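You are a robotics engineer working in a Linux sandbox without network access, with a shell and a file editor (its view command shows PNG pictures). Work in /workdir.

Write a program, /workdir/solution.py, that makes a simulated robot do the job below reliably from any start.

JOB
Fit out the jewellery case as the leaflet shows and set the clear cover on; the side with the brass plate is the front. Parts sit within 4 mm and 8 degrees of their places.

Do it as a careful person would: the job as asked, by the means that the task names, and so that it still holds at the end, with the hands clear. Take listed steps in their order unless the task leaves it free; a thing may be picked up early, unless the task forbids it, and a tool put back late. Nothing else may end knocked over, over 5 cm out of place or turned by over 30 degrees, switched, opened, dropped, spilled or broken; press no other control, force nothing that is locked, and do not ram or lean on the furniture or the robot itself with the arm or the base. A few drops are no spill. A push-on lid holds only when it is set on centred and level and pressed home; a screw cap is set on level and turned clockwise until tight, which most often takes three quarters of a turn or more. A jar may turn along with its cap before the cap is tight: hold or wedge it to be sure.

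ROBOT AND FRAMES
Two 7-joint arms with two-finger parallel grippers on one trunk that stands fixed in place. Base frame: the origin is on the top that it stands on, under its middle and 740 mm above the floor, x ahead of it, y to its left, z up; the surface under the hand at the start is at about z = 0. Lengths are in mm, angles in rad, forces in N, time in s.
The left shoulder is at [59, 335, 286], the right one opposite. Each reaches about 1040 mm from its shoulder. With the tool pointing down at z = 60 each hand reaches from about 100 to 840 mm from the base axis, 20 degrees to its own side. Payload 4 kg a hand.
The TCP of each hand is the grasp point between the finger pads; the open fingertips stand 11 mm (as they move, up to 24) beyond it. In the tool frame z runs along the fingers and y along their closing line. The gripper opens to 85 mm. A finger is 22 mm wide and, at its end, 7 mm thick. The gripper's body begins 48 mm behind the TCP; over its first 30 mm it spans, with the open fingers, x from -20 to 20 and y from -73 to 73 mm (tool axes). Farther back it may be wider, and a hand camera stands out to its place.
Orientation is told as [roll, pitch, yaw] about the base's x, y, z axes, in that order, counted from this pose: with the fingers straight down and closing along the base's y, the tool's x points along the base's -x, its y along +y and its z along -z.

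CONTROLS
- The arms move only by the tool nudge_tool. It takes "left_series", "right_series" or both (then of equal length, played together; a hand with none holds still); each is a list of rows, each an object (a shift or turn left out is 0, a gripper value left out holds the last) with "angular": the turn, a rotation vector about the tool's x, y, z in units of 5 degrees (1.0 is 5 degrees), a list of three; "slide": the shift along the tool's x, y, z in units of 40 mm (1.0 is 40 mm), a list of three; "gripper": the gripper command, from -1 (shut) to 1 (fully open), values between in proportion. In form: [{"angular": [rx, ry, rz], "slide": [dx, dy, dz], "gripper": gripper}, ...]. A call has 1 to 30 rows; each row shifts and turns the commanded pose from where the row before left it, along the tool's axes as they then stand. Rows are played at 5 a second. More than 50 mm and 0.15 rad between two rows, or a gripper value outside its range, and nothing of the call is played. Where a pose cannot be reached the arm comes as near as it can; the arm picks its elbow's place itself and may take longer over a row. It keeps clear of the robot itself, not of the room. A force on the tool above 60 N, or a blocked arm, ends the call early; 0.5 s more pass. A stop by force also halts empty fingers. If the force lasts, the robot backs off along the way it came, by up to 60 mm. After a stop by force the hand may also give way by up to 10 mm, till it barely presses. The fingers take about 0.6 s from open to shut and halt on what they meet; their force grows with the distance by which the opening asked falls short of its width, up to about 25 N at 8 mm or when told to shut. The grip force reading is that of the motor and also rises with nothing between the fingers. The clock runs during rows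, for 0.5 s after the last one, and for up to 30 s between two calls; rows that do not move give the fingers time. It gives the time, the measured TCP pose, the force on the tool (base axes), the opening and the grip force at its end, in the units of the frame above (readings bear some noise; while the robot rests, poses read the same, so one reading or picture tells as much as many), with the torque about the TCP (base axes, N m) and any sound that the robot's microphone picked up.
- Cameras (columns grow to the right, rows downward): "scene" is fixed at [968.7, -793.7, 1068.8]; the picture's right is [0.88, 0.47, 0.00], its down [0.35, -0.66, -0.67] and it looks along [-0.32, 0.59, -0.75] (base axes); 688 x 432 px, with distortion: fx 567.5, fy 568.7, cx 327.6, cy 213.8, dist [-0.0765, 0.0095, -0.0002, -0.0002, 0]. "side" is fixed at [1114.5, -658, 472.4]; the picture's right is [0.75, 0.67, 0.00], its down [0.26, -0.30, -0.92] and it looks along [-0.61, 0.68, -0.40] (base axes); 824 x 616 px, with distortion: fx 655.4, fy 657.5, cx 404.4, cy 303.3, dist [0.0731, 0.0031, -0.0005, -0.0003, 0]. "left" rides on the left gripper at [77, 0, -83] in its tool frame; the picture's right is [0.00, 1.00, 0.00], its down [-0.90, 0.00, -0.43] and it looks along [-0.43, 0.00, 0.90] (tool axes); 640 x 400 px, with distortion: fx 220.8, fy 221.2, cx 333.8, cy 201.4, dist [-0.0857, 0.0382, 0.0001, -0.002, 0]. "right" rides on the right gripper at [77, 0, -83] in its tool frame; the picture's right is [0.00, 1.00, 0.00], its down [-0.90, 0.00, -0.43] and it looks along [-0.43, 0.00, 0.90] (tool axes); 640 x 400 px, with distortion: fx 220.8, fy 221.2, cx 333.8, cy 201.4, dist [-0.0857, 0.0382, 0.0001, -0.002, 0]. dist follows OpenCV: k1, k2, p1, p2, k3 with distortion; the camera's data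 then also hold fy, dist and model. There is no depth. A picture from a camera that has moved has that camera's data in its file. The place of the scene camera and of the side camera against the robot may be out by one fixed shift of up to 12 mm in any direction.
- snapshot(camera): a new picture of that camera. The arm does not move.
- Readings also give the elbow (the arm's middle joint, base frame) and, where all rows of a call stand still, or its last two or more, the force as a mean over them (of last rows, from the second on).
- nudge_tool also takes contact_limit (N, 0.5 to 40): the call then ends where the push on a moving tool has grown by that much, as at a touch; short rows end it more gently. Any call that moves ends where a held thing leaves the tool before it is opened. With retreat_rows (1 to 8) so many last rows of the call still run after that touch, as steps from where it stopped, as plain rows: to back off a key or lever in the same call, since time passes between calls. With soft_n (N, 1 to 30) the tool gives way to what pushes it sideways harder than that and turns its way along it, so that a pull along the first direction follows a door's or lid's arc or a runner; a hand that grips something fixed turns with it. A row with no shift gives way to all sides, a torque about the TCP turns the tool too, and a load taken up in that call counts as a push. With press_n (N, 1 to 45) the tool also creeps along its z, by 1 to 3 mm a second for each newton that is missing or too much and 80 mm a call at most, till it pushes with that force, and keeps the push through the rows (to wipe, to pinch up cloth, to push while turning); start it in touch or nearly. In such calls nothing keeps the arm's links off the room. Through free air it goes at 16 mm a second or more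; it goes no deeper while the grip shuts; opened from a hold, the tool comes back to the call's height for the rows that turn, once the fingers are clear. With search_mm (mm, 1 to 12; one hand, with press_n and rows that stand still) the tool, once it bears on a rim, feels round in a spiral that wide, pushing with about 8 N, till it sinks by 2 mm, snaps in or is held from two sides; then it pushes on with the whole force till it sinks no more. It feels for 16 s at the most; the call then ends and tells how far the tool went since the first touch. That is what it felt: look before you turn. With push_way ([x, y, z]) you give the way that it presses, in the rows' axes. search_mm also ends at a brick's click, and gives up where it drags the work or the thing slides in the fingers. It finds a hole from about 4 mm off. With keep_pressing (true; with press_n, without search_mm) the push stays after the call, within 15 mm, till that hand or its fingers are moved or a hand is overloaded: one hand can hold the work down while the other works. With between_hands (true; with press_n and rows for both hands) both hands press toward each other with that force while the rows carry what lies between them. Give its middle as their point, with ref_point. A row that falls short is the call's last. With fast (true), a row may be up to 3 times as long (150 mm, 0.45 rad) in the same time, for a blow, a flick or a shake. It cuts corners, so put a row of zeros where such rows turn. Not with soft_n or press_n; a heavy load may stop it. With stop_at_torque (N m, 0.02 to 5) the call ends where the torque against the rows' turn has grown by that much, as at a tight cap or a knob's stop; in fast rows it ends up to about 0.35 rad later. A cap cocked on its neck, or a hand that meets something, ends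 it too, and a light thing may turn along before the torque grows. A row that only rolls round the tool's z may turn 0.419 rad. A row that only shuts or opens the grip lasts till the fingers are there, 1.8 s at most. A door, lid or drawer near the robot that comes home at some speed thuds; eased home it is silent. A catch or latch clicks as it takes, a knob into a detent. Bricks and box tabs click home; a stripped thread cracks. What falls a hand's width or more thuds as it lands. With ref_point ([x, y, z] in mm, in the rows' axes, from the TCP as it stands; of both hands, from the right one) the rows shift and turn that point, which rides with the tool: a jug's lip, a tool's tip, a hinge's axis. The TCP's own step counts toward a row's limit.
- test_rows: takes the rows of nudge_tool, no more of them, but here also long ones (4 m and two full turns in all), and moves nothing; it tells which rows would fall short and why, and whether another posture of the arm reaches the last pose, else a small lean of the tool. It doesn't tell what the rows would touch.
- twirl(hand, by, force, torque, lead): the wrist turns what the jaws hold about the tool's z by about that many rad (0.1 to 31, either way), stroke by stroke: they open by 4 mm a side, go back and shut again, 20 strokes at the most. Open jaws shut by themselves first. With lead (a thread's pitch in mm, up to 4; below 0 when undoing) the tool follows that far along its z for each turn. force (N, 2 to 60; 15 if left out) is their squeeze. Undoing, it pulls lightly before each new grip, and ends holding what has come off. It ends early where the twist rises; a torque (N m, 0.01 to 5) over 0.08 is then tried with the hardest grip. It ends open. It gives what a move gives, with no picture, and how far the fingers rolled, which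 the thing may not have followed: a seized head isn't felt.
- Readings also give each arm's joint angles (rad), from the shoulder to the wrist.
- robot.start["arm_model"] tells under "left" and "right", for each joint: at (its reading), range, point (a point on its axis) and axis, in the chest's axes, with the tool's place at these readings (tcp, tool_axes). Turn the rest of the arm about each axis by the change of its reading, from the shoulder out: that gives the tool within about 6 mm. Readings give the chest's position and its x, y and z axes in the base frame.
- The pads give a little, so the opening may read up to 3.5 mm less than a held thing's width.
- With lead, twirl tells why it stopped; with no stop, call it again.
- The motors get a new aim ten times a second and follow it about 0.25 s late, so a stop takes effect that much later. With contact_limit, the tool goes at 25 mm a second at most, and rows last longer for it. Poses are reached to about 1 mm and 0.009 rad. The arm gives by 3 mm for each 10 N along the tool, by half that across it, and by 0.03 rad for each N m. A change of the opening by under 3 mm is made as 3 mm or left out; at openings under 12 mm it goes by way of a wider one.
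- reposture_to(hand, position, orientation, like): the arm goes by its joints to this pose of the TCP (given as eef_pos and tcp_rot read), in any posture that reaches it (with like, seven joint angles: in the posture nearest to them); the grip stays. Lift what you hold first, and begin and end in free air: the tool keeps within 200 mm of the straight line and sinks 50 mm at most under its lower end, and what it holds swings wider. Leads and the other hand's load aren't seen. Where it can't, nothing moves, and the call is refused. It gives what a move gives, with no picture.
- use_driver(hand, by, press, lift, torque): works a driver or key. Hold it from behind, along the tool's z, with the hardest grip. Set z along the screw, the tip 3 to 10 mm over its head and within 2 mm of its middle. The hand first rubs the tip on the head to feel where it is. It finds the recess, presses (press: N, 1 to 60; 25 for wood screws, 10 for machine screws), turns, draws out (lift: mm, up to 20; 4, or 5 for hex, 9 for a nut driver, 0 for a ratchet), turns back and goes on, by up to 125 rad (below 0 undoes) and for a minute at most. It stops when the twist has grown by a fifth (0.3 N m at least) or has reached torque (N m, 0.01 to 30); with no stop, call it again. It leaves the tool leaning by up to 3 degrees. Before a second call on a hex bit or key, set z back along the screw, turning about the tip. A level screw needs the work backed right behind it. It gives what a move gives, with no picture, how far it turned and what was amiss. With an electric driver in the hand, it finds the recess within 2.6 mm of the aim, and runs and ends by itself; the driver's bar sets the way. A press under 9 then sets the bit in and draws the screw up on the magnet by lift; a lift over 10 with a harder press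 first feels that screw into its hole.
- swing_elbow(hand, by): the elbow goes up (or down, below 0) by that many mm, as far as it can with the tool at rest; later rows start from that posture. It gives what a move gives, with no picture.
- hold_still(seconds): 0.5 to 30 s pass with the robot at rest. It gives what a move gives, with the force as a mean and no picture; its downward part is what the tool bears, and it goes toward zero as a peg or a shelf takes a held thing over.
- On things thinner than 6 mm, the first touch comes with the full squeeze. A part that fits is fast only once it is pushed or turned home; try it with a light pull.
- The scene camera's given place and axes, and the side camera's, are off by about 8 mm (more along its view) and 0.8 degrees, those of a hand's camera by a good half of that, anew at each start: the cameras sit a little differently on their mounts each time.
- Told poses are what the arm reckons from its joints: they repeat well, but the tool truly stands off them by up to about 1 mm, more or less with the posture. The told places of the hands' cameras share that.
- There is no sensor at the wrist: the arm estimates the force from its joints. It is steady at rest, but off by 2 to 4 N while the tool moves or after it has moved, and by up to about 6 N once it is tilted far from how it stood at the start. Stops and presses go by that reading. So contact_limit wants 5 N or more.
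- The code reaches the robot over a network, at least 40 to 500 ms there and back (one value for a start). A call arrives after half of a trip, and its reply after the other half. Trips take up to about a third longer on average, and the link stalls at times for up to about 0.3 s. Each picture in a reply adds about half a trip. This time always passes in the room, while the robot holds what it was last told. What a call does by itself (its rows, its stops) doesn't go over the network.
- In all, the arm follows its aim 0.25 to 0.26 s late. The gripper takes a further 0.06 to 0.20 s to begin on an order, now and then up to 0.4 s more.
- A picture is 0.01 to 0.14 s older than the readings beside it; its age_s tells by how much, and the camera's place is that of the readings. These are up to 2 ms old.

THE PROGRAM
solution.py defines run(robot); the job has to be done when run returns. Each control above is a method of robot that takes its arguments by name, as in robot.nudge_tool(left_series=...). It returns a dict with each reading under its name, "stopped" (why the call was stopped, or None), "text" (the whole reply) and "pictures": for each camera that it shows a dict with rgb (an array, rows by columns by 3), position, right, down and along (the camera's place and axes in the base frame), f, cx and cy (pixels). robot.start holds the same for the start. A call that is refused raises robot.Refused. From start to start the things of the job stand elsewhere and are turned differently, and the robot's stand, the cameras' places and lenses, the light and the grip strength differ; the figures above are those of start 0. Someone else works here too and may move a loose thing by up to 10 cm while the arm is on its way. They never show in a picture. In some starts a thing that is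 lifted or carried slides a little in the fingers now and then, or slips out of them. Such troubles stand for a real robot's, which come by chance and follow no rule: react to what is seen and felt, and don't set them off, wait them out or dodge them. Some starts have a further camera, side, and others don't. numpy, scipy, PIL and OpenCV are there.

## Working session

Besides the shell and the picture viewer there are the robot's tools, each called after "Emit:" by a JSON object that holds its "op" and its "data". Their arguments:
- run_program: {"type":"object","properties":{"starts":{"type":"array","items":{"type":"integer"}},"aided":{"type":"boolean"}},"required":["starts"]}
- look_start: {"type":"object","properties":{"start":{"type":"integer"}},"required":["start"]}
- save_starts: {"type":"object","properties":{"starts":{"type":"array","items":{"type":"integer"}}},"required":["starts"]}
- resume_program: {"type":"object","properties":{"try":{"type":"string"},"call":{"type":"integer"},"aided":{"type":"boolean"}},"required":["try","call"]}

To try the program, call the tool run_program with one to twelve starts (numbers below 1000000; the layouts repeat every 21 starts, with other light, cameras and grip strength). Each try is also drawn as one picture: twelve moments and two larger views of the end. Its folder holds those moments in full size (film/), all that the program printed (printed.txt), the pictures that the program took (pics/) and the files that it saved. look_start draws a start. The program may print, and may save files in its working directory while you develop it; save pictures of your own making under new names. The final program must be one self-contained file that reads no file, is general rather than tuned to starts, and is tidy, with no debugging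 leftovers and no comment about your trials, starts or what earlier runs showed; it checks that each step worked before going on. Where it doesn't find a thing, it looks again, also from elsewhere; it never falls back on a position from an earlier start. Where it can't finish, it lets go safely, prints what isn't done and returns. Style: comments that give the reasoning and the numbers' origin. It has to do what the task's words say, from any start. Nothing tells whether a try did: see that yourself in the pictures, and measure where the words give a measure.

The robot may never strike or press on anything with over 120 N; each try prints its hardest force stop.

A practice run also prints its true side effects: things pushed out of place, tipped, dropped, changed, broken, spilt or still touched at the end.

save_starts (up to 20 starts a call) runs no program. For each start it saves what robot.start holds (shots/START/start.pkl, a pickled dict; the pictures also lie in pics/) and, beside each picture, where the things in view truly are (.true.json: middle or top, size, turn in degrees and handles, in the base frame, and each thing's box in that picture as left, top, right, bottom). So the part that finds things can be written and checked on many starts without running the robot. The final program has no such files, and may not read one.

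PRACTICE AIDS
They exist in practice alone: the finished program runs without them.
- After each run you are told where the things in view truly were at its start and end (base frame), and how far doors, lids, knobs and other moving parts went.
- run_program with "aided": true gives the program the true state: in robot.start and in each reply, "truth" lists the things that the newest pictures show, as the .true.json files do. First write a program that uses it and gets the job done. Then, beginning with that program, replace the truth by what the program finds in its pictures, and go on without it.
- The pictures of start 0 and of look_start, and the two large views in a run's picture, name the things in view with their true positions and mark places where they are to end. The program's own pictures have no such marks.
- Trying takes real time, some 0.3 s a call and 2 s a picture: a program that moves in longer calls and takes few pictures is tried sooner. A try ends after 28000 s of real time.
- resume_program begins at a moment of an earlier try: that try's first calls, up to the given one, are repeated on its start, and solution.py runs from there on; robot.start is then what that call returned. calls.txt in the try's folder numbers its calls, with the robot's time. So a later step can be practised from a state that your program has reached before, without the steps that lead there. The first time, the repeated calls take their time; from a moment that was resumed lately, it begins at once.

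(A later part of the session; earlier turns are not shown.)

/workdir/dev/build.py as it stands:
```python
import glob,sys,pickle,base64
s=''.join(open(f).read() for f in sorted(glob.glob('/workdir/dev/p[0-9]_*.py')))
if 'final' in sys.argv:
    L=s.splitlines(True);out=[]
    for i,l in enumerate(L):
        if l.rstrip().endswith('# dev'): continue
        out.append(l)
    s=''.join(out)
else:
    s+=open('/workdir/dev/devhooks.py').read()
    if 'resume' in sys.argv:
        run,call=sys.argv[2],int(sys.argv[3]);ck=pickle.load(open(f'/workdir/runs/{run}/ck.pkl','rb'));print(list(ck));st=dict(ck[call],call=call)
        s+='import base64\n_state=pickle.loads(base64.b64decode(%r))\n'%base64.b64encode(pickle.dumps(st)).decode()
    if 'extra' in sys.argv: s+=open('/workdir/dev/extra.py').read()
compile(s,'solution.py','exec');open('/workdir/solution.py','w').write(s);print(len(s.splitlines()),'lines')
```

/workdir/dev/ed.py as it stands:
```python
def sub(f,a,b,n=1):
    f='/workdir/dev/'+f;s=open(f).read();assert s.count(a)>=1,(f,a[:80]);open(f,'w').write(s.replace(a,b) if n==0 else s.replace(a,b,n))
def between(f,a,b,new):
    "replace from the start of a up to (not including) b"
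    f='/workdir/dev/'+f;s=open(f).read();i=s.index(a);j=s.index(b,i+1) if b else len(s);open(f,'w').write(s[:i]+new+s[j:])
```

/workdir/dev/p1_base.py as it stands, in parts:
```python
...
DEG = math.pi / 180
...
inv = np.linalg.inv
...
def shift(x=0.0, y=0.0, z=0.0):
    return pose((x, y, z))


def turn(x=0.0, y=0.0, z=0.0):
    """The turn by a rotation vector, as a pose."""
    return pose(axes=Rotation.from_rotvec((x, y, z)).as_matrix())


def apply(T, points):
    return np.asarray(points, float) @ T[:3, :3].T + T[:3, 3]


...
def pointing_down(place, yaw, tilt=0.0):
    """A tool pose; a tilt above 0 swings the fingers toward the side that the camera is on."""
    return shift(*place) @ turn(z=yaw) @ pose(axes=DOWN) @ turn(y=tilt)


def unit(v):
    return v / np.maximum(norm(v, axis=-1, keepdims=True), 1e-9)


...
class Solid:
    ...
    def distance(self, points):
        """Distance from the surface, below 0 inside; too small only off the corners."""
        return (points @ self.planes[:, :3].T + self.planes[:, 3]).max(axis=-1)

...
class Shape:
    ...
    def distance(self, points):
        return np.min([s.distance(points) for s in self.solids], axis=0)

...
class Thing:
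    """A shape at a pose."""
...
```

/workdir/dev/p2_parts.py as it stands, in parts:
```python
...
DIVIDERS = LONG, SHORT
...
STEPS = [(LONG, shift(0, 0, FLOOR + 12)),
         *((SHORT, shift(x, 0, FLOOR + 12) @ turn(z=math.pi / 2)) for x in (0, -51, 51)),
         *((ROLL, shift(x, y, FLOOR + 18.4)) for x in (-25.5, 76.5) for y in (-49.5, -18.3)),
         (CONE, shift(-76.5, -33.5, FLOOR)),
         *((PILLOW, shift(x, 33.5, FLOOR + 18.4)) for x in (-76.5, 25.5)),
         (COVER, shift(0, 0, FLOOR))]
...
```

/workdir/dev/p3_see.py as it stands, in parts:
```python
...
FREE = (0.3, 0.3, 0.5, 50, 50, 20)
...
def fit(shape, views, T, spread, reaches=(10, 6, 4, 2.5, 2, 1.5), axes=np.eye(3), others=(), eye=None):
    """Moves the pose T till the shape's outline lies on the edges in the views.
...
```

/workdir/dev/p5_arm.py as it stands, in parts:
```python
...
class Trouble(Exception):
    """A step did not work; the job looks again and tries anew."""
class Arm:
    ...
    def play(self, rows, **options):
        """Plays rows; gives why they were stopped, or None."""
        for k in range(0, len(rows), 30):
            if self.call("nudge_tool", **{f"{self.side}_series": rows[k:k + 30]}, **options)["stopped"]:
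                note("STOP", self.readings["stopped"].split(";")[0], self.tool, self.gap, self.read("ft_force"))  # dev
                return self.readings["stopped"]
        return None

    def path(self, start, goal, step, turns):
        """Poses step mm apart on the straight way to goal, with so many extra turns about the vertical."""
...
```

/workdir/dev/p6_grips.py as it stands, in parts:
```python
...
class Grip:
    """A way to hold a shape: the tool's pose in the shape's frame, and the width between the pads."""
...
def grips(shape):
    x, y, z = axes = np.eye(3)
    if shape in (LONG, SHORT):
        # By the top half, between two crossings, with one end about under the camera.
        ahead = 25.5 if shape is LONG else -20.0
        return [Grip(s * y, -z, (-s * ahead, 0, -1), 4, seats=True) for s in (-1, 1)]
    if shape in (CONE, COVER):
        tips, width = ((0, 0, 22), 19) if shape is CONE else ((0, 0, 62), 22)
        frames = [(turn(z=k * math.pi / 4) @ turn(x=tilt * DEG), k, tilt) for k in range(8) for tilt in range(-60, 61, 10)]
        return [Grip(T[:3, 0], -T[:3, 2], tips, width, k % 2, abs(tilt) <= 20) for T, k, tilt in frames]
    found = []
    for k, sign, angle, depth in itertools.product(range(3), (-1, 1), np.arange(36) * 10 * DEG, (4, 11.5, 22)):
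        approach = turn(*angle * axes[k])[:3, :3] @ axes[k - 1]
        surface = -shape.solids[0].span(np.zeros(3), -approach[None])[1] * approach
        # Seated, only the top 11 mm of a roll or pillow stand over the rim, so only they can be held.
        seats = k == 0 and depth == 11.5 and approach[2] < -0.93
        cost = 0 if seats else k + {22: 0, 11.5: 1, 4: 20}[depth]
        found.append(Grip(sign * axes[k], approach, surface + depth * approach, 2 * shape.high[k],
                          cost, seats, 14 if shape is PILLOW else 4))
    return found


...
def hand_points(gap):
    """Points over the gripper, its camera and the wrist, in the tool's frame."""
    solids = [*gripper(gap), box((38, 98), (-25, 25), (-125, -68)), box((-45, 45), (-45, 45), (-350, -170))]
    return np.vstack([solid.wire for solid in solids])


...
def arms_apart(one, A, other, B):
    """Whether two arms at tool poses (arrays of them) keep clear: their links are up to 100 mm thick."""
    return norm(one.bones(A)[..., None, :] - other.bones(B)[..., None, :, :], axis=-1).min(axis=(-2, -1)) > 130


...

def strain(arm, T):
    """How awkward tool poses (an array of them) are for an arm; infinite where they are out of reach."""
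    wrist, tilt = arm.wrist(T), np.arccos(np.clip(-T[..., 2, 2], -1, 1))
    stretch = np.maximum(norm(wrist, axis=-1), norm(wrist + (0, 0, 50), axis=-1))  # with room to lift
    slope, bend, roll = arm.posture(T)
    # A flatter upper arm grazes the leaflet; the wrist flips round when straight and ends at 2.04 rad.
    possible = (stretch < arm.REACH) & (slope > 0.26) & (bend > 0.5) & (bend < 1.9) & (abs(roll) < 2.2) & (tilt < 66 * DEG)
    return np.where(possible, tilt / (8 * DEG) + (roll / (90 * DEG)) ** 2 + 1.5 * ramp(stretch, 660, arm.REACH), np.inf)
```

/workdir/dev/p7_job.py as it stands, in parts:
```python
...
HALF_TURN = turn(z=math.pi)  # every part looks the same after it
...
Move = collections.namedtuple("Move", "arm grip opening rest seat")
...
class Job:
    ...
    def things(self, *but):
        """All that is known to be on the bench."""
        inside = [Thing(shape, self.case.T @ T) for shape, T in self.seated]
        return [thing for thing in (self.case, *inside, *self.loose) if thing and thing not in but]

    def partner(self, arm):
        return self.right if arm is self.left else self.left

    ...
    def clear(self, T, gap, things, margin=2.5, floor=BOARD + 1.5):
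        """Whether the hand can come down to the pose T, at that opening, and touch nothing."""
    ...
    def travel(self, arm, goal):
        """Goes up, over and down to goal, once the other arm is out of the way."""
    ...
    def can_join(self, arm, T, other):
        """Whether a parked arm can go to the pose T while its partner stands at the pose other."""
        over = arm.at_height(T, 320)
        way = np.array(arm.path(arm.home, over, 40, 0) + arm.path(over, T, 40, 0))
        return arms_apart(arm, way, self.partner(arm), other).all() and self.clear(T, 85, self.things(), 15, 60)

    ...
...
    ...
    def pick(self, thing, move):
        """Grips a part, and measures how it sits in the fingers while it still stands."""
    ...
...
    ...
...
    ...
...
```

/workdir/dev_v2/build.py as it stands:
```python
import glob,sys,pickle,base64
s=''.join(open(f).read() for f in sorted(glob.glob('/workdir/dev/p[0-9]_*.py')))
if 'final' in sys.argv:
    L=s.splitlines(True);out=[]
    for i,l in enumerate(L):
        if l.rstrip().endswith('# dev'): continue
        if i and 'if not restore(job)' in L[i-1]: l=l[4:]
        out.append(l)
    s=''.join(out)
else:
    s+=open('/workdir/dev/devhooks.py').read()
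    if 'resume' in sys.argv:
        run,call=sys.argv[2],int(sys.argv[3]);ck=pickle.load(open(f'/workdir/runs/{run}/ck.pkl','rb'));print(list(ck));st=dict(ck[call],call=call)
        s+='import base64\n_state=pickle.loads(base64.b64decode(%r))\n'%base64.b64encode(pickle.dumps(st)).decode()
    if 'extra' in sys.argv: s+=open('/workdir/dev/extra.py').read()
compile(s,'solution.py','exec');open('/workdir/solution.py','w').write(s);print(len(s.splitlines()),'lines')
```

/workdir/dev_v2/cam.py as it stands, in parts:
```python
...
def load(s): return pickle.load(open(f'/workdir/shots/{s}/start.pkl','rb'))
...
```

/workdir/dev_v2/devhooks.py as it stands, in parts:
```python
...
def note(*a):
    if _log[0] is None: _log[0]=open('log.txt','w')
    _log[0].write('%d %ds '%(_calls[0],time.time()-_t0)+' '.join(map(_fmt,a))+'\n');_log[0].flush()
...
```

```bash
                self.travel(arm, arm.within_reach(pointing_down((x, y + aside, 310), math.pi)))
                arm.set_gap(85)
                views.append(arm.look())
        return views

    def circle_case(self, arm):
        """Pictures of the case from above, turned three ways, and from outside its long sides."""
        T = self.case.T
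        out = heading(T[:3, 3] - arm.shoulder)
        places = [(twist * DEG, T[:2, 3], z, 0) for twist, z in ((70, 130), (180, 170), (290, 130))]
        for normal in (T[:2, 1], -T[:2, 1]):
            if normal[0] > -0.5:  # the side toward the robot is too close to the leaflet
                twist = np.clip((heading(normal) - out + math.pi) % (2 * math.pi), 70 * DEG, 290 * DEG)
                places.append((twist, T[:2, 3] + (190 - 15 * self.setbacks) * normal, 130, CAMERA[0]))
        views = []
        for twist, place, z, back in sorted(places, key=lambda entry: entry[0]):
            self.travel(arm, arm.within_reach(pointing_down((*place, z), out + twist) @ shift(x=-back)))
            views.append(arm.look())
        return views

    def brass(self, views, side):
        """How much yellower and lighter the plinth's side is over the plate's 60 mm than beside it.

        It comes to under 0.15 at the back and over 0.45 at the front; None if no view shows it.
        """
        x, z = np.meshgrid(np.arange(-60, 61, 3), (3.5, 5, 6.5))
        face = apply(self.case.T, np.stack([x, 0 * x + 82.5 * side, z], axis=-1))
        results = []
        for view in views:
            way, pixels = apply(inv(self.case.T), view.pose[:3, 3]) - (0, 82 * side, 5), view.project(face)
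            if 8 * view.focal[0] * side * way[1] / (way @ way) > 2 and view.free(pixels).mean() > 0.9:
                logs = np.log(view.read(view.rgb, pixels) + 6)
                gold = 2 * logs[..., 1] - logs[..., 2]
                results.append(np.median(gold[abs(x) < 26]) - np.median(gold[abs(x) > 34]))
        return np.median(results) if results else None

    def get_bearings(self):
        """Finds the case and its front, how the cameras sit on their mounts, and all the parts."""
        for arm in self.arms:
            arm.eye = Eye()
        views = self.survey()
        self.back = leaflet_edge(views)
        places = footprints(views, self.bench, 1, *STANDING[CASE])
        if not places:
            raise Trouble("the case is not to be seen")
        self.case = Thing(CASE, shift(*places[0][:2]) @ turn(z=places[0][2]))
        close = []
        for arm in (self.right, self.left):
            close += self.circle_case(arm)
            own = [view for view in views + close if view.eye is arm.eye]
            self.case.T, support = fit(CASE, own, self.case.T, (0.003, 0.003, 0.5, 50, 50, 0.7),
                                       (20, 14, 10, 6, 4, 2.5, 2, 1.5, 1.5), eye=arm.eye)
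            note("calibrated", arm.side, support, arm.eye.fix, self.case.T, true(self.case))  # dev
            if support < 0.68:  # it comes to 0.8 or more if the case has stood still
                raise Trouble("the pictures of the case disagree")
            arm.eye.doubt = 1.5
        gold = [0.3 if value is None else value for value in (self.brass(close, side) for side in (-1, 1))]
        note("gold", gold, "back", self.back)  # dev
        if abs(gold[0] - gold[1]) < 0.1:
            raise Trouble("the brass plate is not to be seen")
        if gold[1] > gold[0]:
            self.case.T = self.case.T @ HALF_TURN
        self.take_stock(views)

    @property
    def bench(self):
        return self.back, 800, -560, 700

    def take_stock(self, views):
        """Searches the bench for all parts that aren't in the case yet."""
        counts = collections.Counter(shape for shape, _ in STEPS[len(self.seated):])
        self.loose = []
        for shape in sorted(counts, key=lambda shape: shape is not COVER):  # its glints could pass for dividers
            self.loose += search(shape, views, self.bench, counts[shape], self.things() + self.phantoms)
        for thing in self.loose: note("found", thing.shape.name, thing.T, true(thing))  # dev

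    def fit_case(self, views, T, reaches, others=()):
        """Fits the case, with what is in it, from the pose T on; gives its pose and least support."""
        shape = case_with(min(len(self.seated), 4))
        others = [*others, *(Thing(other, T @ seat) for other, seat in self.seated[4:])]
        T, _ = fit(shape, views, laid_flat(CASE, T, 0), UPRIGHT, reaches, others=others)
        return T, least_support(shape, views, T, others)

    def track_case(self, views, others=()):
        """Measures the case anew, as it slides when pushed; False if it isn't about where it was."""
        for reaches in ((8, 5, 3, 2, 1.5), (20, 14, 10, 6, 4, 2.5, 2, 1.5)):
            T, support = self.fit_case(views, self.case.T, reaches, others)
            note("  case", support, inv(self.case.T) @ T, true(Thing(CASE, T)))  # dev
            if support > 0.55:  # it comes to over 0.65 in its place and under 0.5 beside it
                self.case.T = T
                return True
        show(views, [(CASE, T)])  # dev
        return False

    def find_case(self, views, others=()):
        """Finds the case anew, as someone may have moved it; its front is where it turned least."""
        guesses = [self.case.T]
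        for x, y, yaw, _ in footprints(views, self.bench, 2, *STANDING[CASE]):
            guesses += [shift(x, y) @ turn(z=yaw + k * math.pi / 2) for k in range(4)
                        if math.cos(yaw + k * math.pi / 2 - heading(self.case.T[:, 0])) > 0]
        fits = [self.fit_case(nearest_views(views, T[:3, 3], 2), T, (14, 10, 6, 4, 2.5, 2, 1.5), others) for T in guesses]
        T, support = max(fits, key=lambda result: result[1])
        note("  find case", [s for _, s in fits], inv(self.case.T) @ T, true(Thing(CASE, T)))  # dev
        if support < 0.4:
            raise Trouble("the case is not to be seen")
        self.case.T = T

    def close_views(self, arm, thing, T):
        """Pictures of a thing from either side and from over it, the hand turned as in the pose T."""
        top = apply(thing.T, thing.shape.corners)[:, 2].max()
        over = pointing_down((*T[:2, 3], top + 55), heading(T[:3, 1]) - math.pi / 2)
        goals = sorted((over @ shift(-45, y) for y in (-115, 115)), key=lambda T: norm((T - arm.tool)[:3, 3]))
        views = []
        for goal in (over, *goals) if norm(arm.tool[:2, 3] - T[:2, 3]) < 20 else (*goals, over):
            while not self.clear(arm.within_reach(goal), 85, self.things(), 12):
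                goal = shift(4, 0, 10) @ goal
            self.travel(arm, arm.within_reach(goal))
            arm.set_gap(85)
            views.append(arm.look())
        return views

    def facing(self, thing):
        """The nearer arm, and a pose over a thing with the fingers across its x and the camera outward."""
        arm = min(self.arms, key=lambda arm: norm(arm.shoulder - thing.middle))
        along = thing.T[:3, 0] * np.sign(thing.T[:2, 0] @ (arm.shoulder - thing.middle)[:2])
        return arm, pointing_down(thing.middle, heading(along))

    def inspect(self, thing, arm, T):
        """Measures a loose part from close by, the hand turned as in the pose T."""
        shape, views, others = thing.shape, self.close_views(arm, thing, T), self.things(thing)
        T, merit = refit(shape, views, thing.T, others, (12, 8, 6, 4, 2.5, 2, 1.5))
        note("inspect", shape.name, T, merit, "was", thing.T, true(Thing(shape, T)))  # dev
        if merit < SURE:
            upright = fit_upright(shape, views, *thing.middle[:2], heading(T[:, 0]), others)
            T, merit = fit_about(shape, views, *max((T, merit), upright, key=lambda result: result[1]), others)
            note("  again", T, merit, true(Thing(shape, T)))  # dev
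        show(views, [(shape, T)], others)  # dev
        if merit < FOUND:
            self.phantoms = [thing, *self.phantoms][:2]
            raise Trouble(f"the {shape.name} is not where it was")
        thing.T = T

    # ---- planning

    def free_spots(self, thing):
        """Places where a board is seen to be bare, with room for a part, the roomiest first."""
        arm = min(self.arms, key=lambda arm: norm(arm.shoulder - thing.middle))
        over = pointing_down((*(thing.T[:2, 3] + self.case.T[:2, 3]) / 2, 230), math.pi)
        views = []
        for y in (-70, 70):
            self.travel(arm, arm.within_reach(shift(y=y) @ over))
            views.append(arm.look())
        x, y, board = map_from_above(views, "board", (BOARD,), self.bench)
        cells = np.stack([x, y, 0 * x + BOARD + 14], axis=-1)
        for other in self.things(thing):  # the board shows through the cover
            board[other.distance(cells.reshape(-1, 3)).reshape(x.shape) < 5] = 0
        room = CELL * cv2.distanceTransform((board > 0.7).astype(np.uint8), cv2.DIST_L2, 5)
        spots = []
        while len(spots) < 12 and room.max() > norm(thing.shape.high[:2]) + 4:
            spots.append(cells.reshape(-1, 3)[room.argmax(), :2])
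            room[np.hypot(x - spots[-1][0], y - spots[-1][1]) < 35] = 0
        note("spots", spots)  # dev
        return spots

    def plan(self, thing, seat, spots=()):
        """The cost of the easiest way from where a part lies to its seat, and the first move of it.

        The way may lead over rests on the spots, to change hands or to stand the part up. It is
        the shortest path through poses and grips; only the grips on that path are tested for room.
        """
        shape, things, seats = thing.shape, self.things(thing), (seat, seat @ HALF_TURN)
        start, slack = thing.T, 0
        if shape in DIVIDERS:  # the squeeze rights one that leans a little
            if abs(start[2, 1]) > 0.6 or start[2, 2] < 0:
                return math.inf, None
            start, slack = uprighted(start), 24 * abs(start[2, 1])
        attitudes = [np.eye(4)]
        if shape in (ROLL, PILLOW):
            attitudes += [turn(*sign * math.pi / 2 * axis) for sign in (-1, 1) for axis in np.eye(3)[:2]]
        rests = [resting(shape, attitude, *spot, yaw, BOARD)
                 for spot in spots for attitude in attitudes for yaw in np.arange(12) * 30 * DEG]
        poses = np.array([start, *rests, *(self.case.T @ T for T in seats)])
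        holds = list(itertools.product(self.arms, grips(shape)))
        tools = poses[:, None] @ np.array([grip.T for grip in grips(shape)])
        cost = np.hstack([np.where(abs(tools[..., 2, 1]) < 0.35, strain(arm, tools), np.inf) for arm in self.arms])
        cost += [grip.cost / 2 for _, grip in holds]
        cost[1:-2] += np.repeat(0.2 * np.arange(len(spots)), 12 * len(attitudes))[:, None]
        cost[-2:, [not grip.seats for _, grip in holds]] = np.inf

        @functools.lru_cache(None)
        def opening(at, hold):
            grip = holds[hold][1]
            return next((grip.width + slack + spare for spare, margin in ([(18, 6)] if at else [(18, 2.5), (9, 2.5), (6, 1)])
                         if self.clear(poses[at] @ grip.T, grip.width + slack + spare, things, margin)), None)

        while True:
            lying = np.r_[np.full(len(rests) + 1, np.inf), 0, 0]  # the cost from each pose on
            for _ in range(3):
                held = (cost + lying[:, None]).min(axis=0)        # and from each grip on
                lying[:-2] = 10 + (cost[:-2] + held).min(axis=1)
            if lying[0] == np.inf:
                return math.inf, None
            path, at = [], 0
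            while at <= len(rests) and len(path) < 6:
                hold = np.argmin(cost[at] + held)
                path.append((at, hold))
                at = np.argmin(cost[:, hold] + lying)
                path.append((at, hold))
            cramped = [step for step in path if step[0] <= len(rests) and not opening(*step)]
            if not cramped:
                to, hold = path[1]
                note("  plan", lying[0], [(holds[h][0].side, poses[a], poses[a] @ holds[h][1].T) for a, h in path] if rests else "")  # dev
                goal = (rests[to - 1], None) if to <= len(rests) else (None, seats[to - len(rests) - 1])
                return lying[0], Move(*holds[hold], opening(0, hold), *goal)
            cost[cramped[0]] = np.inf

    def plan_hand_over(self, giver, shape, held, seat):
        """The easiest way to pass a divider, held at that pose in the tool's frame, to the other hand.

        Gives its cost, the giver's pose for it, and the taker's move to the seat.
        """
        taker, options = self.partner(giver), []
        hand = Thing(hand_shape(24), inv(held))
        poses = np.array([pointing_down((x, y, 170), yaw * DEG) @ turn(x=tilt * DEG)
                          for x in (self.back + 130, self.back + 200) for y in (-80, 0, 80, 160)
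                          for yaw in range(0, 360, 15) for tilt in (-60, -45, -30, 30, 45, 60)])
        for grip in grips(shape):
            if hand.distance(apply(grip.T, hand_points(26))).min() > 4:
                costs = strain(giver, poses) + strain(taker, poses @ held @ grip.T)
                at_seat, end = min(((strain(taker, self.case.T @ T @ grip.T), T) for T in (seat, seat @ HALF_TURN)),
                                   key=lambda option: option[0])
                options += [(cost + at_seat, T, Move(taker, grip, 26, None, end)) for cost, T in zip(costs, poses)]
        for cost, T, move in sorted((option for option in options if option[0] < math.inf), key=lambda option: option[0]):
            there = T @ held @ move.grip.T
            if (arms_apart(giver, T, taker, there) and self.clear(T, 24, self.things(), 15, 60)
                    and self.can_join(taker, there @ shift(z=-70), T)):
                return cost, T, move
        return math.inf, None, None

    # ---- handling

    def take(self, arm, shape, grip, T, origin):
        """Notes that a hand holds a part that is at the pose T; its camera measures how it sits there."""
        view = arm.look()
        axes = view.tool[:3, :3]
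        centred = shift(*axes[:, 1] * (axes[:, 1] @ (view.tool - T @ grip.T)[:3, 3])) @ T
        T, support = fit(shape, [view], centred, (0.001, 0.001, 0.03, 1, 2, 0.02), (4, 2.5, 2, 1.5), axes, self.things())
        note("  in hand", support, "moved", inv(centred) @ T, true(Thing(shape, T)))  # dev
        show([view], [(shape, T)], self.things())  # dev
        arm.load = Load(shape, grip, inv(view.tool) @ T, inv(view.pose) @ T, T if origin is None else origin)

    def squeeze(self, arm, shape, grip):
        gap = arm.set_gap(0)
        note("gripped", shape.name, gap, arm.read("grasp_force"), arm.tool, arm.read("ft_force"))  # dev
        if not grip.holds(gap):
            raise Trouble(f"the fingers did not close on the {shape.name}")

    def pick(self, thing, move):
        """Grips a part, and measures how it sits in the fingers while it still stands."""
        arm, shape = move.arm, thing.shape
        start = uprighted(thing.T) if shape in DIVIDERS else thing.T
        T = start @ move.grip.T
        self.travel(arm, shift(*-40 * way_in(T)) @ T)
        arm.set_gap(move.opening)
        arm.go(T, step=5, contact_limit=12)
        self.squeeze(arm, shape, move.grip)
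        self.loose.remove(thing)
        self.take(arm, shape, move.grip, start, None)

    def scoop(self, thing, seat):
        """Grips a fallen divider across its width; gives the arm that holds it, or None if it is hemmed in."""
        shape, things, options = thing.shape, self.things(thing), []
        for arm, grip in itertools.product(self.arms, scoops(thing)):
            T = thing.T @ grip.T
            spare = next((spare for spare in (12, 8, 5) if self.clear(T, grip.width + spare, things, 0.7, -5)), None)
            if spare and strain(arm, T) < math.inf:
                options.append((strain(arm, T) + grip.cost + 15 / spare, arm, grip, grip.width + spare))
        tried = []
        for _, arm, grip, opening in sorted(options, key=lambda option: option[0]):
            T = thing.T @ grip.T
            if any(abs(grip.T[0, 3] - place) < 18 for place in tried):
                continue
            if self.plan_hand_over(arm, shape, inv(grip.T), seat)[0] == math.inf:
                continue
            tried.append(grip.T[0, 3])
            self.travel(arm, T @ shift(z=-45))
            arm.set_gap(opening)
            arm.go(T @ shift(z=-14), step=8, contact_limit=10)
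            # The rack's posts and a board's edge may be in a finger's way: feel how deep the tips get.
            arm.move(T @ shift(z=3), step=1.5, contact_limit=6)
            short = -(inv(T) @ arm.tool)[2, 3]
            note("  scoop", arm.side, grip.T[0, 3], grip.width, opening, "short by", short, arm.read("ft_force"))  # dev
            if short < 1.5:
                self.squeeze(arm, shape, grip)
                self.loose.remove(thing)
                view = arm.look()
                show([view], [(shape, thing.T)], self.things())  # dev
                arm.load = Load(shape, grip, inv(view.tool) @ thing.T, inv(view.pose) @ thing.T, thing.T)
                return arm
            arm.go(T @ shift(z=-45), step=15)
        return None

    def hand_over(self, giver, seat):
        """Has the other hand take a scooped divider by its faces; gives that hand's move to the seat."""
        shape, held, origin = giver.load.shape, giver.load.held, giver.load.origin
        for attempt in range(3):
            _, T, move = self.plan_hand_over(giver, shape, held, seat)
            if not move:
                break
            taker = move.arm
            note("  hand over", giver.side, T, T @ held @ move.grip.T)  # dev
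            self.travel(giver, T)
            self.join(taker, T @ held @ move.grip.T @ shift(z=-70))
            views, expected = [giver.look(), taker.look()], giver.tool @ held
            hand = Thing(hand_shape(round(giver.gap)), giver.tool)
            fits = [fit(shape, views, expected @ turn(x=roll * DEG), FREE, (10, 7, 4, 2.5, 2, 2), others=[hand])
                    for roll in (0, -20, 20, -45, 45, -75, 75)]
            part, support = max(fits, key=lambda result: result[1])
            note("  passing", [s for _, s in fits], inv(expected) @ part, true(Thing(shape, part)))  # dev
            show(views, [(shape, part)], [hand])  # dev
            if support < FOUND:
                break
            held, there = inv(giver.tool) @ part, part @ move.grip.T
            giver.load = giver.load._replace(held=held)
            if norm(rotvec(inv(taker.tool) @ there)) < 15 * DEG:
                taker.set_gap(move.opening)
                taker.go(there @ shift(z=-30), there, step=5, contact_limit=10)
                self.squeeze(taker, shape, move.grip)
                taker.load = Load(shape, move.grip, inv(taker.tool) @ part, None, resting(
                    shape, np.eye(4), *origin[:2, 3], heading(origin[:, 0]), BOARD))
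                giver.load = None
                giver.set_gap(giver.gap + 20)
                giver.go(giver.tool @ shift(z=-70), step=15)
                self.take(taker, shape, move.grip, part, taker.load.origin)
                return move
        raise Trouble(f"the {shape.name} could not be passed to the other hand")

    def drag(self, thing):
        """Presses on a part that leaves the fingers no room, and draws it toward where there is more."""
        skin, things = apply(thing.T, thing.shape.skin[0]), self.things(thing)

        def room(way):
            gaps = [min(other.distance(skin + share * way + (0, 0, 2)).min() for other in things) for share in (0.2, 0.5, 1)]
            return min(gaps[2], 25) + 5 * min(*gaps, 0) - max(0, self.back + 40 - (skin + way)[:, 0].min())

        ways = [apply(turn(z=heading(thing.T[:, 0]) + k * math.pi / 4), (50, 0, 0)) for k in range(8)]
        way = sorted(ways, key=room, reverse=True)[self.setbacks // 2 % 3]
        # Ahead of its middle, so that it trails straight.
        ahead = thing.middle + 0.4 * unit(way) * ((skin - thing.middle) @ unit(way)).max()
        near = skin[np.argsort(norm((skin - ahead)[:, :2], axis=1))[:20]]
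        spot = (*near[:, :2].mean(axis=0), near[:, 2].max() + tip_reach(0))
        options = [(strain(arm, T), arm, T) for arm in self.arms for k in range(8)
                   for T in [pointing_down(spot, heading(thing.T[:, 0]) + k * math.pi / 4)]
                   if all(self.clear(shift(*share * way) @ T, 0, things, 1, 0) for share in (0, 0.5, 1))]
        cost, arm, T = min(options, key=lambda option: option[0], default=(math.inf, None, None))
        note("  drag", thing.shape.name, way, cost, T)  # dev
        if cost < math.inf:
            self.travel(arm, shift(z=30) @ T)
            arm.set_gap(1)
            arm.move(shift(z=-8) @ T, step=3, contact_limit=6)
            arm.move(shift(*way) @ arm.tool, step=4, press_n=7)
            arm.go(shift(z=50) @ arm.tool, step=20)

    def let_go(self, arm):
        """Opens the fingers a little and draws them up off the part."""
        width, arm.load = arm.load.grip.width, None
        arm.set_gap(width + 10)
        arm.go(arm.within_reach(shift(*-35 * way_in(arm.tool)) @ arm.tool), step=15)

    def set_down(self, arm, rest):
        """Puts the held part down at a pose in the base frame."""
        load = arm.load
        T = rest @ inv(load.held)
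        self.travel(arm, shift(z=35) @ T)
        arm.move(shift(z=-10) @ T, step=3, contact_limit=7)
        self.loose.append(Thing(load.shape, arm.tool @ load.held))
        self.let_go(arm)

    def post_watch(self, holder):
        """Brings the other hand's camera to the side of the held part; False if there is no way."""
        watcher, shape = self.partner(holder), holder.load.shape
        middle = apply(holder.tool @ holder.load.held, shape.middle)
        poses = shift(*middle) @ viewpoints(150 + shape.radius)
        square = abs(unit((poses @ (*CAMERA, 1))[:, :3] - middle) @ holder.tool[:3, 1])
        cost = np.where(square > 0.4, strain(watcher, poses) - 12 * square, np.inf)
        cost[~arms_apart(watcher, poses, holder, holder.tool)] = np.inf
        for k in np.argsort(cost)[:np.isfinite(cost).sum()]:
            if self.can_join(watcher, poses[k], holder.tool):
                note("  watch", poses[k], square[k], cost[k])  # dev
                self.join(watcher, poses[k])
                return True
        note("  NO watch")  # dev
        return False

    def watch(self, holder):
        """Measures from the side whether the held part has slid between the pads, which its own camera can't tell."""
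        load, view, tool = holder.load, self.partner(holder).look(), holder.tool
        expected, hand = tool @ load.held, Thing(hand_shape(round(holder.gap)), tool)
        pads = tool @ shift(z=tip_reach(load.grip.width) - 6)
        fits = [fit(load.shape, [view], pads @ turn(y=angle * DEG) @ inv(pads) @ expected, (0.002, 0.3, 0.004, 20, 0.2, 20),
                    (9, 6, 4, 2.5, 2, 1.5), tool[:3, :3], [hand]) for angle in (0, -10, 10, -22, 22)]
        T, support = max(fits, key=lambda result: result[1] + 0.08 * (result is fits[0]))
        slid = inv(pads) @ T @ inv(expected) @ pads
        note("  watched", load.shape.name, [s for _, s in fits], slid, true(Thing(load.shape, T)))  # dev
        show([view], [(load.shape, T)], [hand])  # dev
        if support > FOUND and (abs(rotvec(slid)[1]) > 2.5 * DEG or norm(slid[:3, 3]) > 4):
            note("  SLID")  # dev
            change = inv(expected) @ T
            holder.load = load._replace(held=load.held @ change, seen=load.seen @ change)

    def line_up(self, arm, seat, rise):
        """Brings the held part over its seat, by pictures that show both; gives its pose in the tool's frame."""
        shape, watched = arm.load.shape, None
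        for attempt in range(6):
            if watched is None:
                self.travel(arm, self.case.T @ shift(z=rise + 20) @ seat @ inv(arm.load.held))
                watched = self.post_watch(arm)
            if watched:
                self.watch(arm)
            view, load = arm.look(), arm.load
            part = Thing(shape, view.pose @ load.seen)
            if not self.track_case([view], [part]):
                self.travel(arm, arm.at_height(arm.tool, arm.tool[2, 3] + 110))
                view, watched = arm.look(), None
                self.find_case([view], [Thing(shape, view.pose @ load.seen)])
                continue
            T, support = fit(shape, [view], part.T, (0.001, 0.001, 0.02, 2, 2, 0.02), (5, 3, 2, 1.5), view.tool[:3, :3])
            note("  held", support, inv(part.T) @ T, true(Thing(shape, T)))  # dev
            show([view], [(shape, T), (CASE, self.case.T)], [part, *self.things(self.case)])  # dev
            held = inv(view.tool) @ (part.T if shape is COVER else T)
            goal = self.case.T @ shift(z=rise) @ seat
            note("  miss", inv(goal) @ view.tool @ held)  # dev
            if apart(shape, view.tool @ held, goal) < 3:
                return held
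            if strain(arm, goal @ inv(held)) == math.inf and lean(inv(load.grip.T) @ inv(held)) > 10 * DEG:
                break
            if norm((goal @ inv(held) - arm.tool)[:2, 3]) > 25:
                watched = None
            else:
                arm.go(goal @ inv(held))
        raise Trouble(f"the {shape.name} could not be brought over its place")

    def insert(self, arm, seat):
        """Puts the held part into its seat, a pose in the case's frame, and lets go."""
        shape = arm.load.shape
        top = max([RIM] + [apply(T, other.corners)[:, 2].max() for other, T in self.seated if shape is not ROLL])
        for attempt in range(3):
            held = self.line_up(arm, seat, top + 8 - apply(seat, shape.corners)[:, 2].min())
            poses, over = [*way_into_seat(shape, seat, np.sign(held[0, 0])), shift(z=-7) @ seat], arm.tool
            arm.move(*(self.case.T @ T @ inv(held) for T in poses), step=2, contact_limit=8)
            home = (self.case.T @ seat @ inv(held))[2, 3] + 4
            note("  inserted, short by", arm.tool[2, 3] - home + 4, arm.read("ft_force"), arm.gap)  # dev
            # Where it bears on the other half of a joint, or once again on a rim, feel for the way in.
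            if home < arm.tool[2, 3] < home + (10 if shape in DIVIDERS else 30 * bool(attempt)):
                arm.play([{}] * 5, press_n=9, search_mm=2 if shape in DIVIDERS else 4, push_way=(-arm.tool[2, :3]).tolist())
                arm.move(shift(z=2) @ arm.tool)  # 9 N bend the arm by nearly 3 mm
                note("  searched, short by", arm.tool[2, 3] - home + 4, arm.read("ft_force"), [l for l in arm.readings["text"].splitlines() if "touch" in l])  # dev
            if arm.tool[2, 3] < home:
                return self.let_go(arm)
            show([arm.look()], [(shape, self.case.T @ seat), (CASE, self.case.T)], [])  # dev
            arm.go(arm.at_height(arm.tool, over[2, 3]), step=8)
        raise Trouble(f"the {shape.name} did not go in")

    def check(self, arm, shape, seat, T):
        """Looks whether a part sits in its seat, the hand turned as in the pose T, and notes it."""
        thing = Thing(shape, self.case.T @ seat)
        views = self.close_views(arm, thing, T)
        good = self.track_case(views, [thing]) and sits(shape, views, self.case.T @ seat, self.things())
        show(views, [(shape, self.case.T @ seat), (CASE, self.case.T)], self.things(self.case))  # dev
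        if good:
            self.seated.append((shape, seat))
            self.phantoms, self.setbacks = [], 0
        return good

    def advance(self, shape, seat):
        """Makes one move toward getting a part of that shape into its seat."""
        plans = [(*self.plan(thing, seat), thing) for thing in self.loose if thing.shape is shape]
        if not plans:
            raise Trouble(f"no {shape.name} is to be seen")
        # One that has come to lie in the case is in the others' way.
        _, move, thing = min(plans, key=lambda plan: (self.case.distance(plan[2].middle * (1, 1, 0)) > 0, plan[0]))
        self.inspect(thing, *((move.arm, thing.T @ move.grip.T) if move else self.facing(thing)))
        _, move = self.plan(thing, seat)
        if not move and shape not in DIVIDERS:
            _, move = self.plan(thing, seat, self.free_spots(thing))
        if move:
            self.pick(thing, move)
        else:
            giver = self.scoop(thing, seat) if shape in DIVIDERS else None
            if not giver:
                self.drag(thing)
                raise Trouble(f"there was no room to grip the {shape.name}")
            move = self.hand_over(giver, seat)
        if move.seat is None:
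            self.set_down(move.arm, move.rest)
        else:
            self.insert(move.arm, move.seat)
            if not self.check(move.arm, shape, move.seat, move.arm.tool):
                raise Trouble(f"the {shape.name} does not sit in its place")

    def free_hands(self):
        """Puts back what a hand still holds."""
        for arm in sorted(self.arms, key=lambda arm: arm.load is not None):
            if arm.asked == 0:
                arm.play([{}] * 4)  # fingers that lost a part take a moment to shut
                if arm.load and arm.load.grip.holds(arm.gap):
                    self.set_down(arm, arm.load.origin)
                else:
                    arm.load = None
                    arm.set_gap(min(arm.gap + 10, 85))

    def recover(self):
        """Frees the hands and finds everything anew; the part at hand may have dropped into its seat."""
        self.free_hands()
        views = self.survey()
        self.find_case(views)
        shape, seat = STEPS[len(self.seated)]
        there = Thing(shape, self.case.T @ seat)
        if shape is COVER or topside(shape, nearest_views(views, there.middle, 2), there.T) > 0.2:
            arm, T = self.facing(there)
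            self.check(arm, shape, seat, T)
        self.take_stock(views)

    def withdraw(self):
        """Leaves the hands empty and clear of the work."""
        for attempt in range(3):
            try:
                self.free_hands()
                for arm in self.arms:
                    self.park(arm)
                return
            except Trouble as trouble:
                print(trouble)


def run(robot):
    job = Job(robot)
    step = job.get_bearings
    if restore(job): step = None  # dev
    while len(job.seated) < len(STEPS) and job.setbacks < 8:
        try:
            if step:
                step()
            else:
                checkpoint(job)  # dev
                job.advance(*STEPS[len(job.seated)])
            step = None
        except Trouble as trouble:
            note("TROUBLE", trouble)  # dev
            print(trouble)
            job.setbacks += 1
            step = step or job.recover
    job.withdraw()
    missing = [shape.name for shape, _ in STEPS[len(job.seated):]]
    print(f"Not in place: {', '.join(missing)}." if missing else "The case is fitted out and covered.")
E
python3 - <<'E'
from ed import *
sub('p2_parts.py','for y in (-49.5, -19))','for y in (-49.5, -18.3))')
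sub('build.py',"        if i and 'if not restore(job)' in L[i-1]: l=l[4:]\n","")
E
python3 build.py; cat > t32.py <<'E'
from dv import *
ck=pickle.load(open('/workdir/runs/015_start30/ck.pkl','rb'));print(list(ck))
for run in ('015_start30','015_start22','015_start33','015_start40','015_start28'):
    ck=pickle.load(open(f'/workdir/runs/{run}/ck.pkl','rb'));job=fakejob(run,list(ck)[0]);print(run,F(job.case.T),job.back)
    for sh,seat in (STEPS[0],STEPS[2]):
        out=[]
        for giver in job.arms:
            for top in (1,-1):
                for x in (13,-13,40,-60):
                    g=Grip(top*np.array([0,0,1.]),np.array([0,1.,0]),(x,1.5,0),24);t0=time.time()
                    c,T,m=job.plan_hand_over(giver,sh,inv(g.T),seat);out.append('%.0f'%c)
        print(' ',sh.name,out,'%.1fs'%(time.time()-t0))
E
python3 t32.py
```

```text
1691 lines
[42, 63, 84, 105, 126, 147, 168, 190, 230, 251, 274, 296]
015_start30 <559.2 208.7 -0.0|0.1 -0.1 178.4> 368.0
  long divider ['inf', 'inf', 'inf', 'inf', 'inf', 'inf', 'inf', 'inf', '13', '12', '13', '13', '12', '11', '13', '11'] 0.0s
  short divider ['inf', 'inf', 'inf', 'inf', 'inf', 'inf', 'inf', 'inf', '13', '14', '13', '13', '12', '13', '12', '12'] 0.0s
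015_start22 <592.4 180.7 0.1|-0.0 -0.1 -13.8> 368.0
  long divider ['inf', 'inf', 'inf', 'inf', 'inf', 'inf', 'inf', 'inf', '13', '12', '13', '13', '12', '11', '13', '11'] 0.0s
  short divider ['14', '13', '14', '13', '16', '14', '16', '14', '13', '14', '13', '13', '12', '13', '12', '12'] 0.0s
015_start33 <533.1 204.5 -0.1|-0.1 -0.1 13.2> 366.0
  long divider ['inf', 'inf', 'inf', 'inf', 'inf', 'inf', 'inf', 'inf', '13', '12', '13', '13', '12', '11', '13', '11'] 0.0s
  short divider ['13', '12', '13', '12', '15', '13', '15', '13', '13', '14', '13', '13', '12', '13', '12', '12'] 0.0s
015_start40 <495.5 -8.4 -0.1|-0.1 -0.1 84.8> 374.0
  long divider ['12', '13', '12', '12', '13', 'inf', '13', '13', '14', '13', '14', '13', '13', '12', '13', '12'] 0.0s
  short divider ['13', '12', '13', '12', '15', '13', '15', '13', '12', '14', '12', '13', '12', '13', '12', '12'] 0.0s
015_start28 <584.2 184.6 -0.0|0.1 -0.1 -89.3> 390.0
  long divider ['inf', 'inf', 'inf', 'inf', 'inf', 'inf', 'inf', 'inf', '14', '13', '14', '13', '13', '12', '13', '12'] 0.0s
  short divider ['inf', 'inf', 'inf', 'inf', 'inf', 'inf', 'inf', 'inf', '12', 'inf', '12', '12', '11', '12', '11', '11'] 0.0s
```

```bash
cd /workdir/dev; python3 - <<'E'
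from ed import *
sub('p6_grips.py','''        return [Grip(s * y, -z, (-s * ahead, 0, -1), 4, seats=True) for s in (-1, 1)]
''','''        by_top = [Grip(s * y, -z, (-s * ahead, 0, -1), 4, seats=True) for s in (-1, 1)]
        return by_top + [Grip(s * y, -end * x, end * (shape.high[0] - 18) * x, 4) for s in (-1, 1) for end in (-1, 1)]
''')
between('p7_job.py','    def plan_hand_over(','    # ---- handling','''    def plan_hand_over(self, giver, shape, held, seat, relay=True):
        """The easiest way to pass a divider, held at that pose in the tool's frame, to the other hand.

        Gives its cost, the giver's pose for it, and the taker's move. A taker that can't reach the
        seat only relays the divider: it holds an end, till the giver has taken it by the top.
        """
        taker, hand, options = self.partner(giver), Thing(hand_shape(24), inv(held)), []
        poses = np.array([shift(self.back + x, y, 190) for x in (130, 200) for y in (-80, 0, 80, 160)])
        poses = (poses[:, None] @ slants()).reshape(-1, 4, 4)
        for grip in grips(shape):
            if hand.distance(apply(grip.T, hand_points(26))).min() < 4 or not (grip.seats or relay):
                continue
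            if grip.seats:
                onward, end = min(((strain(taker, self.case.T @ T @ grip.T), T) for T in (seat, seat @ HALF_TURN)),
                                  key=lambda option: option[0])
            else:
                onward, end = 20 + self.plan_hand_over(taker, shape, inv(grip.T), seat, False)[0], None
            costs = onward + strain(giver, poses) + strain(taker, poses @ held @ grip.T)
            options += [(costs[k], poses[k], Move(taker, grip, 26, None, end)) for k in np.flatnonzero(costs < np.inf)]
        for cost, T, move in sorted(options, key=lambda option: option[0]):
            there = T @ held @ move.grip.T
            if (arms_apart(giver, T, taker, there) and self.clear(T, 24, self.things(), 15, 60)
                    and apply(T @ held, shape.corners)[:, 2].min() > 100
                    and self.can_join(taker, there @ shift(z=-70), T)):
                return cost, T, move
        return math.inf, None, None

''')
sub('p6_grips.py','''def strain(arm, T):''','''@functools.lru_cache(None)
def slants():
    """Tool poses at the origin, slanted so that a second hand has room beside them."""
    return np.array([pointing_down((0, 0, 0), yaw * DEG) @ turn(*tilt * DEG * axis) for yaw in range(0, 360, 15)
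                     for axis in np.eye(3)[:2] for tilt in (-60, -45, -30, 30, 45, 60)])


def strain(arm, T):''')
sub('p7_job.py','''            fits = [fit(shape, views, expected @ turn(x=roll * DEG), FREE, (10, 7, 4, 2.5, 2, 2), others=[hand])
                    for roll in (0, -20, 20, -45, 45, -75, 75)]
''','''            if giver.gap > 8:
                fits = [fit(shape, views, expected @ turn(x=roll * DEG), FREE, (10, 7, 4, 2.5, 2, 2), others=[hand])
                        for roll in (0, -20, 20, -45, 45)]
            else:  # held by its faces, it shows both cameras only its edge, which gives no depth
                part = giver.tool @ flat_on_pads(held)
                fits = [fit(shape, views[1:], part, (0.001, 0.001, 0.05, 0.02, 5, 0.02), (10, 7, 4, 2.5, 2), part[:3, :3], [hand])]
''')
sub('p6_grips.py','''@functools.lru_cache(None)
def hand_shape(''','''def flat_on_pads(held):
    """The pose in the tool's frame that a squeeze turns a divider to, when it comes to bear on its faces."""
    held = held @ turn(x=math.atan(held[1, 2] / held[1, 1]))
    return shift(y=-held[1, 3]) @ held


@functools.lru_cache(None)
def hand_shape(''')
between('p7_job.py','        if move:\n            self.pick(thing, move)\n        else:','        if move.seat is None:','''        if move:
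            self.pick(thing, move)
        else:
            giver = self.scoop(thing, seat) if shape in DIVIDERS else None
            if not giver:
                self.drag(thing)
                raise Trouble(f"there was no room to grip the {shape.name}")
            move = self.hand_over(giver, seat)
            if move.seat is None:
                move = self.hand_over(move.arm, seat, relay=False)
''')
sub('p7_job.py','def hand_over(self, giver, seat):','def hand_over(self, giver, seat, relay=True):')
sub('p7_job.py','_, T, move = self.plan_hand_over(giver, shape, held, seat)','_, T, move = self.plan_hand_over(giver, shape, held, seat, relay)')
sub('p7_job.py',"gives that hand's move to the seat.","gives that hand's move.")
E
python3 t32.py
```

```text
[42, 63, 84, 105, 126, 147, 168, 190, 230, 251, 274, 296]
015_start30 <559.2 208.7 -0.0|0.1 -0.1 178.4> 368.0
  long divider ['inf', 'inf', 'inf', 'inf', 'inf', 'inf', 'inf', 'inf', '13', '12', '13', '13', '12', '11', '12', '11'] 0.1s
  short divider ['44', '44', '44', '45', '44', '44', '44', '46', '13', '14', '13', '13', '12', '13', '12', '12'] 0.0s
015_start22 <592.4 180.7 0.1|-0.0 -0.1 -13.8> 368.0
  long divider ['inf', 'inf', 'inf', 'inf', 'inf', 'inf', 'inf', 'inf', '13', '12', '13', '13', '12', '11', '12', '11'] 0.0s
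  short divider ['14', '13', '14', '13', '15', '14', '15', '13', '13', '15', '13', '13', '12', '13', '12', '12'] 0.1s
015_start33 <533.1 204.5 -0.1|-0.1 -0.1 13.2> 366.0
  long divider ['inf', 'inf', 'inf', 'inf', 'inf', 'inf', 'inf', 'inf', '13', '12', '13', '13', '12', '11', '12', '11'] 0.1s
  short divider ['13', '12', '13', '12', '15', '13', '15', '13', '13', '14', '13', '13', '12', '13', '12', '12'] 0.1s
015_start40 <495.5 -8.4 -0.1|-0.1 -0.1 84.8> 374.0
  long divider ['12', '13', '12', '12', '13', '14', '13', '13', '14', '13', '13', '13', '13', '12', '13', '12'] 0.2s
  short divider ['12', '12', '13', '12', '14', '12', '14', '12', '12', '14', '12', '13', '12', '13', '12', '12'] 0.1s
015_start28 <584.2 184.6 -0.0|0.1 -0.1 -89.3> 390.0
  long divider ['inf', 'inf', 'inf', 'inf', 'inf', 'inf', 'inf', 'inf', '14', '13', '14', '14', '13', '12', '13', '12'] 0.1s
  short divider ['43', '43', '43', '44', '43', '43', '43', '46', '12', '14', '12', '13', '11', '12', '11', '11'] 0.0s
```

```bash
cd /workdir/dev; python3 - <<'E'
from ed import *
sub('p7_job.py','''        poses = np.array([shift(self.back + x, y, 190) for x in (130, 200) for y in (-80, 0, 80, 160)])
        poses = (poses[:, None] @ slants()).reshape(-1, 4, 4)
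''','''        poses = np.array([shift(self.back + x, y) for x in (130, 200) for y in (-80, 0, 80, 160)])
        poses = (poses[:, None] @ slants()).reshape(-1, 4, 4)
        poses[:, 2, 3] = 130 - (poses[:, 2, :3] @ apply(held, shape.corners).T).min(axis=1)  # just over the cover
''')
sub('p7_job.py','''                    and apply(T @ held, shape.corners)[:, 2].min() > 100
''','')
E
python3 t32.py; cat > extra.py <<'E'

# ---- scenario: drop a divider on purpose once, then go on as usual
import random
_line_up=Job.line_up;_rng=[None];_todo=[]
def _line_up2(self,arm,seat,rise):
    if _rng[0] is None:
        _rng[0]=rng=random.Random(int(1000*abs(_start_x[0])));_todo.extend(_PLAN(rng))
    rng=_rng[0]
    if _todo and _todo[0][0]<=len(self.seated):
        _,lo,hi=_todo.pop(0);a=arm.tool;b=self.case.T@shift(z=rise+20)@seat@inv(arm.load.held)
        ps=[a]+arm.path(a,b,10,0);f=rng.uniform(lo,hi);g=ps[int(f*(len(ps)-1))].copy();g[2,3]=b[2,3]
        self.travel(arm,g);d=inv(arm.tool)[:3,:3]@unit((b-a)[:3,3]*(1,1,0))*rng.choice((.4,.8))
        arm.load=None;arm.play([{'slide':d.tolist(),'gripper':1.0},{'slide':d.tolist()},{},{},{}]);arm.asked=85
        note('DROP',f);raise Trouble('dropped on purpose')
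    return _line_up(self,arm,seat,rise)
Job.line_up=_line_up2
_start_x=[0];_run0=_run
def _run(robot):
    _start_x[0]=robot.start['left_eef_pos'][0];_run0(robot)
def _PLAN(rng): return [(0,0.05,0.7),(2,0.05,0.9)]
_ALL=STEPS[:];STEPS_LIMIT=4
_adv=Job.advance
def _adv2(self,shape,seat):
    if len(self.seated)>=STEPS_LIMIT: self.setbacks=99;return
    _adv(self,shape,seat)
Job.advance=_adv2
E
python3 build.py
```

```text
[42, 63, 84, 105, 126, 147, 168, 190, 230, 251, 274, 296]
015_start30 <559.2 208.7 -0.0|0.1 -0.1 178.4> 368.0
  long divider ['43', '43', '43', '43', '43', '43', '43', '43', '14', '12', '14', '13', '12', '11', '12', '11'] 0.1s
  short divider ['44', '44', '44', '44', '44', '44', '44', '44', '13', 'inf', '13', '13', '12', '13', '12', '12'] 0.0s
015_start22 <592.4 180.7 0.1|-0.0 -0.1 -13.8> 368.0
  long divider ['43', '43', '43', '43', '43', '43', '43', '43', '14', '12', '14', '13', '12', '11', '12', '11'] 0.1s
  short divider ['14', '13', '14', '13', '44', '14', '16', '14', '13', '44', '13', '13', '12', '13', '12', '12'] 0.0s
015_start33 <533.1 204.5 -0.1|-0.1 -0.1 13.2> 366.0
  long divider ['43', '43', '43', '43', '43', '43', '43', '43', '14', '13', '14', '13', '12', '11', '13', '11'] 0.1s
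  short divider ['13', '12', '13', '12', '43', '13', '15', '13', '13', '44', '13', '13', '12', '13', '12', '12'] 0.0s
015_start40 <495.5 -8.4 -0.1|-0.1 -0.1 84.8> 374.0
  long divider ['12', '13', '12', '12', '13', '44', '13', '13', '15', '13', '14', '13', '13', '12', '13', '12'] 0.1s
  short divider ['13', '12', '13', '12', '43', '13', '15', '13', '13', '43', '13', '13', '12', '13', '12', '12'] 0.0s
015_start28 <584.2 184.6 -0.0|0.1 -0.1 -89.3> 390.0
  long divider ['44', '44', '44', '44', '44', '44', '44', '44', '15', '13', '15', '13', '13', '12', '13', '12'] 0.1s
  short divider ['43', '43', '44', '43', '43', '43', '43', '44', '12', 'inf', '12', '12', '11', '12', '11', '11'] 0.0s
1715 lines
```

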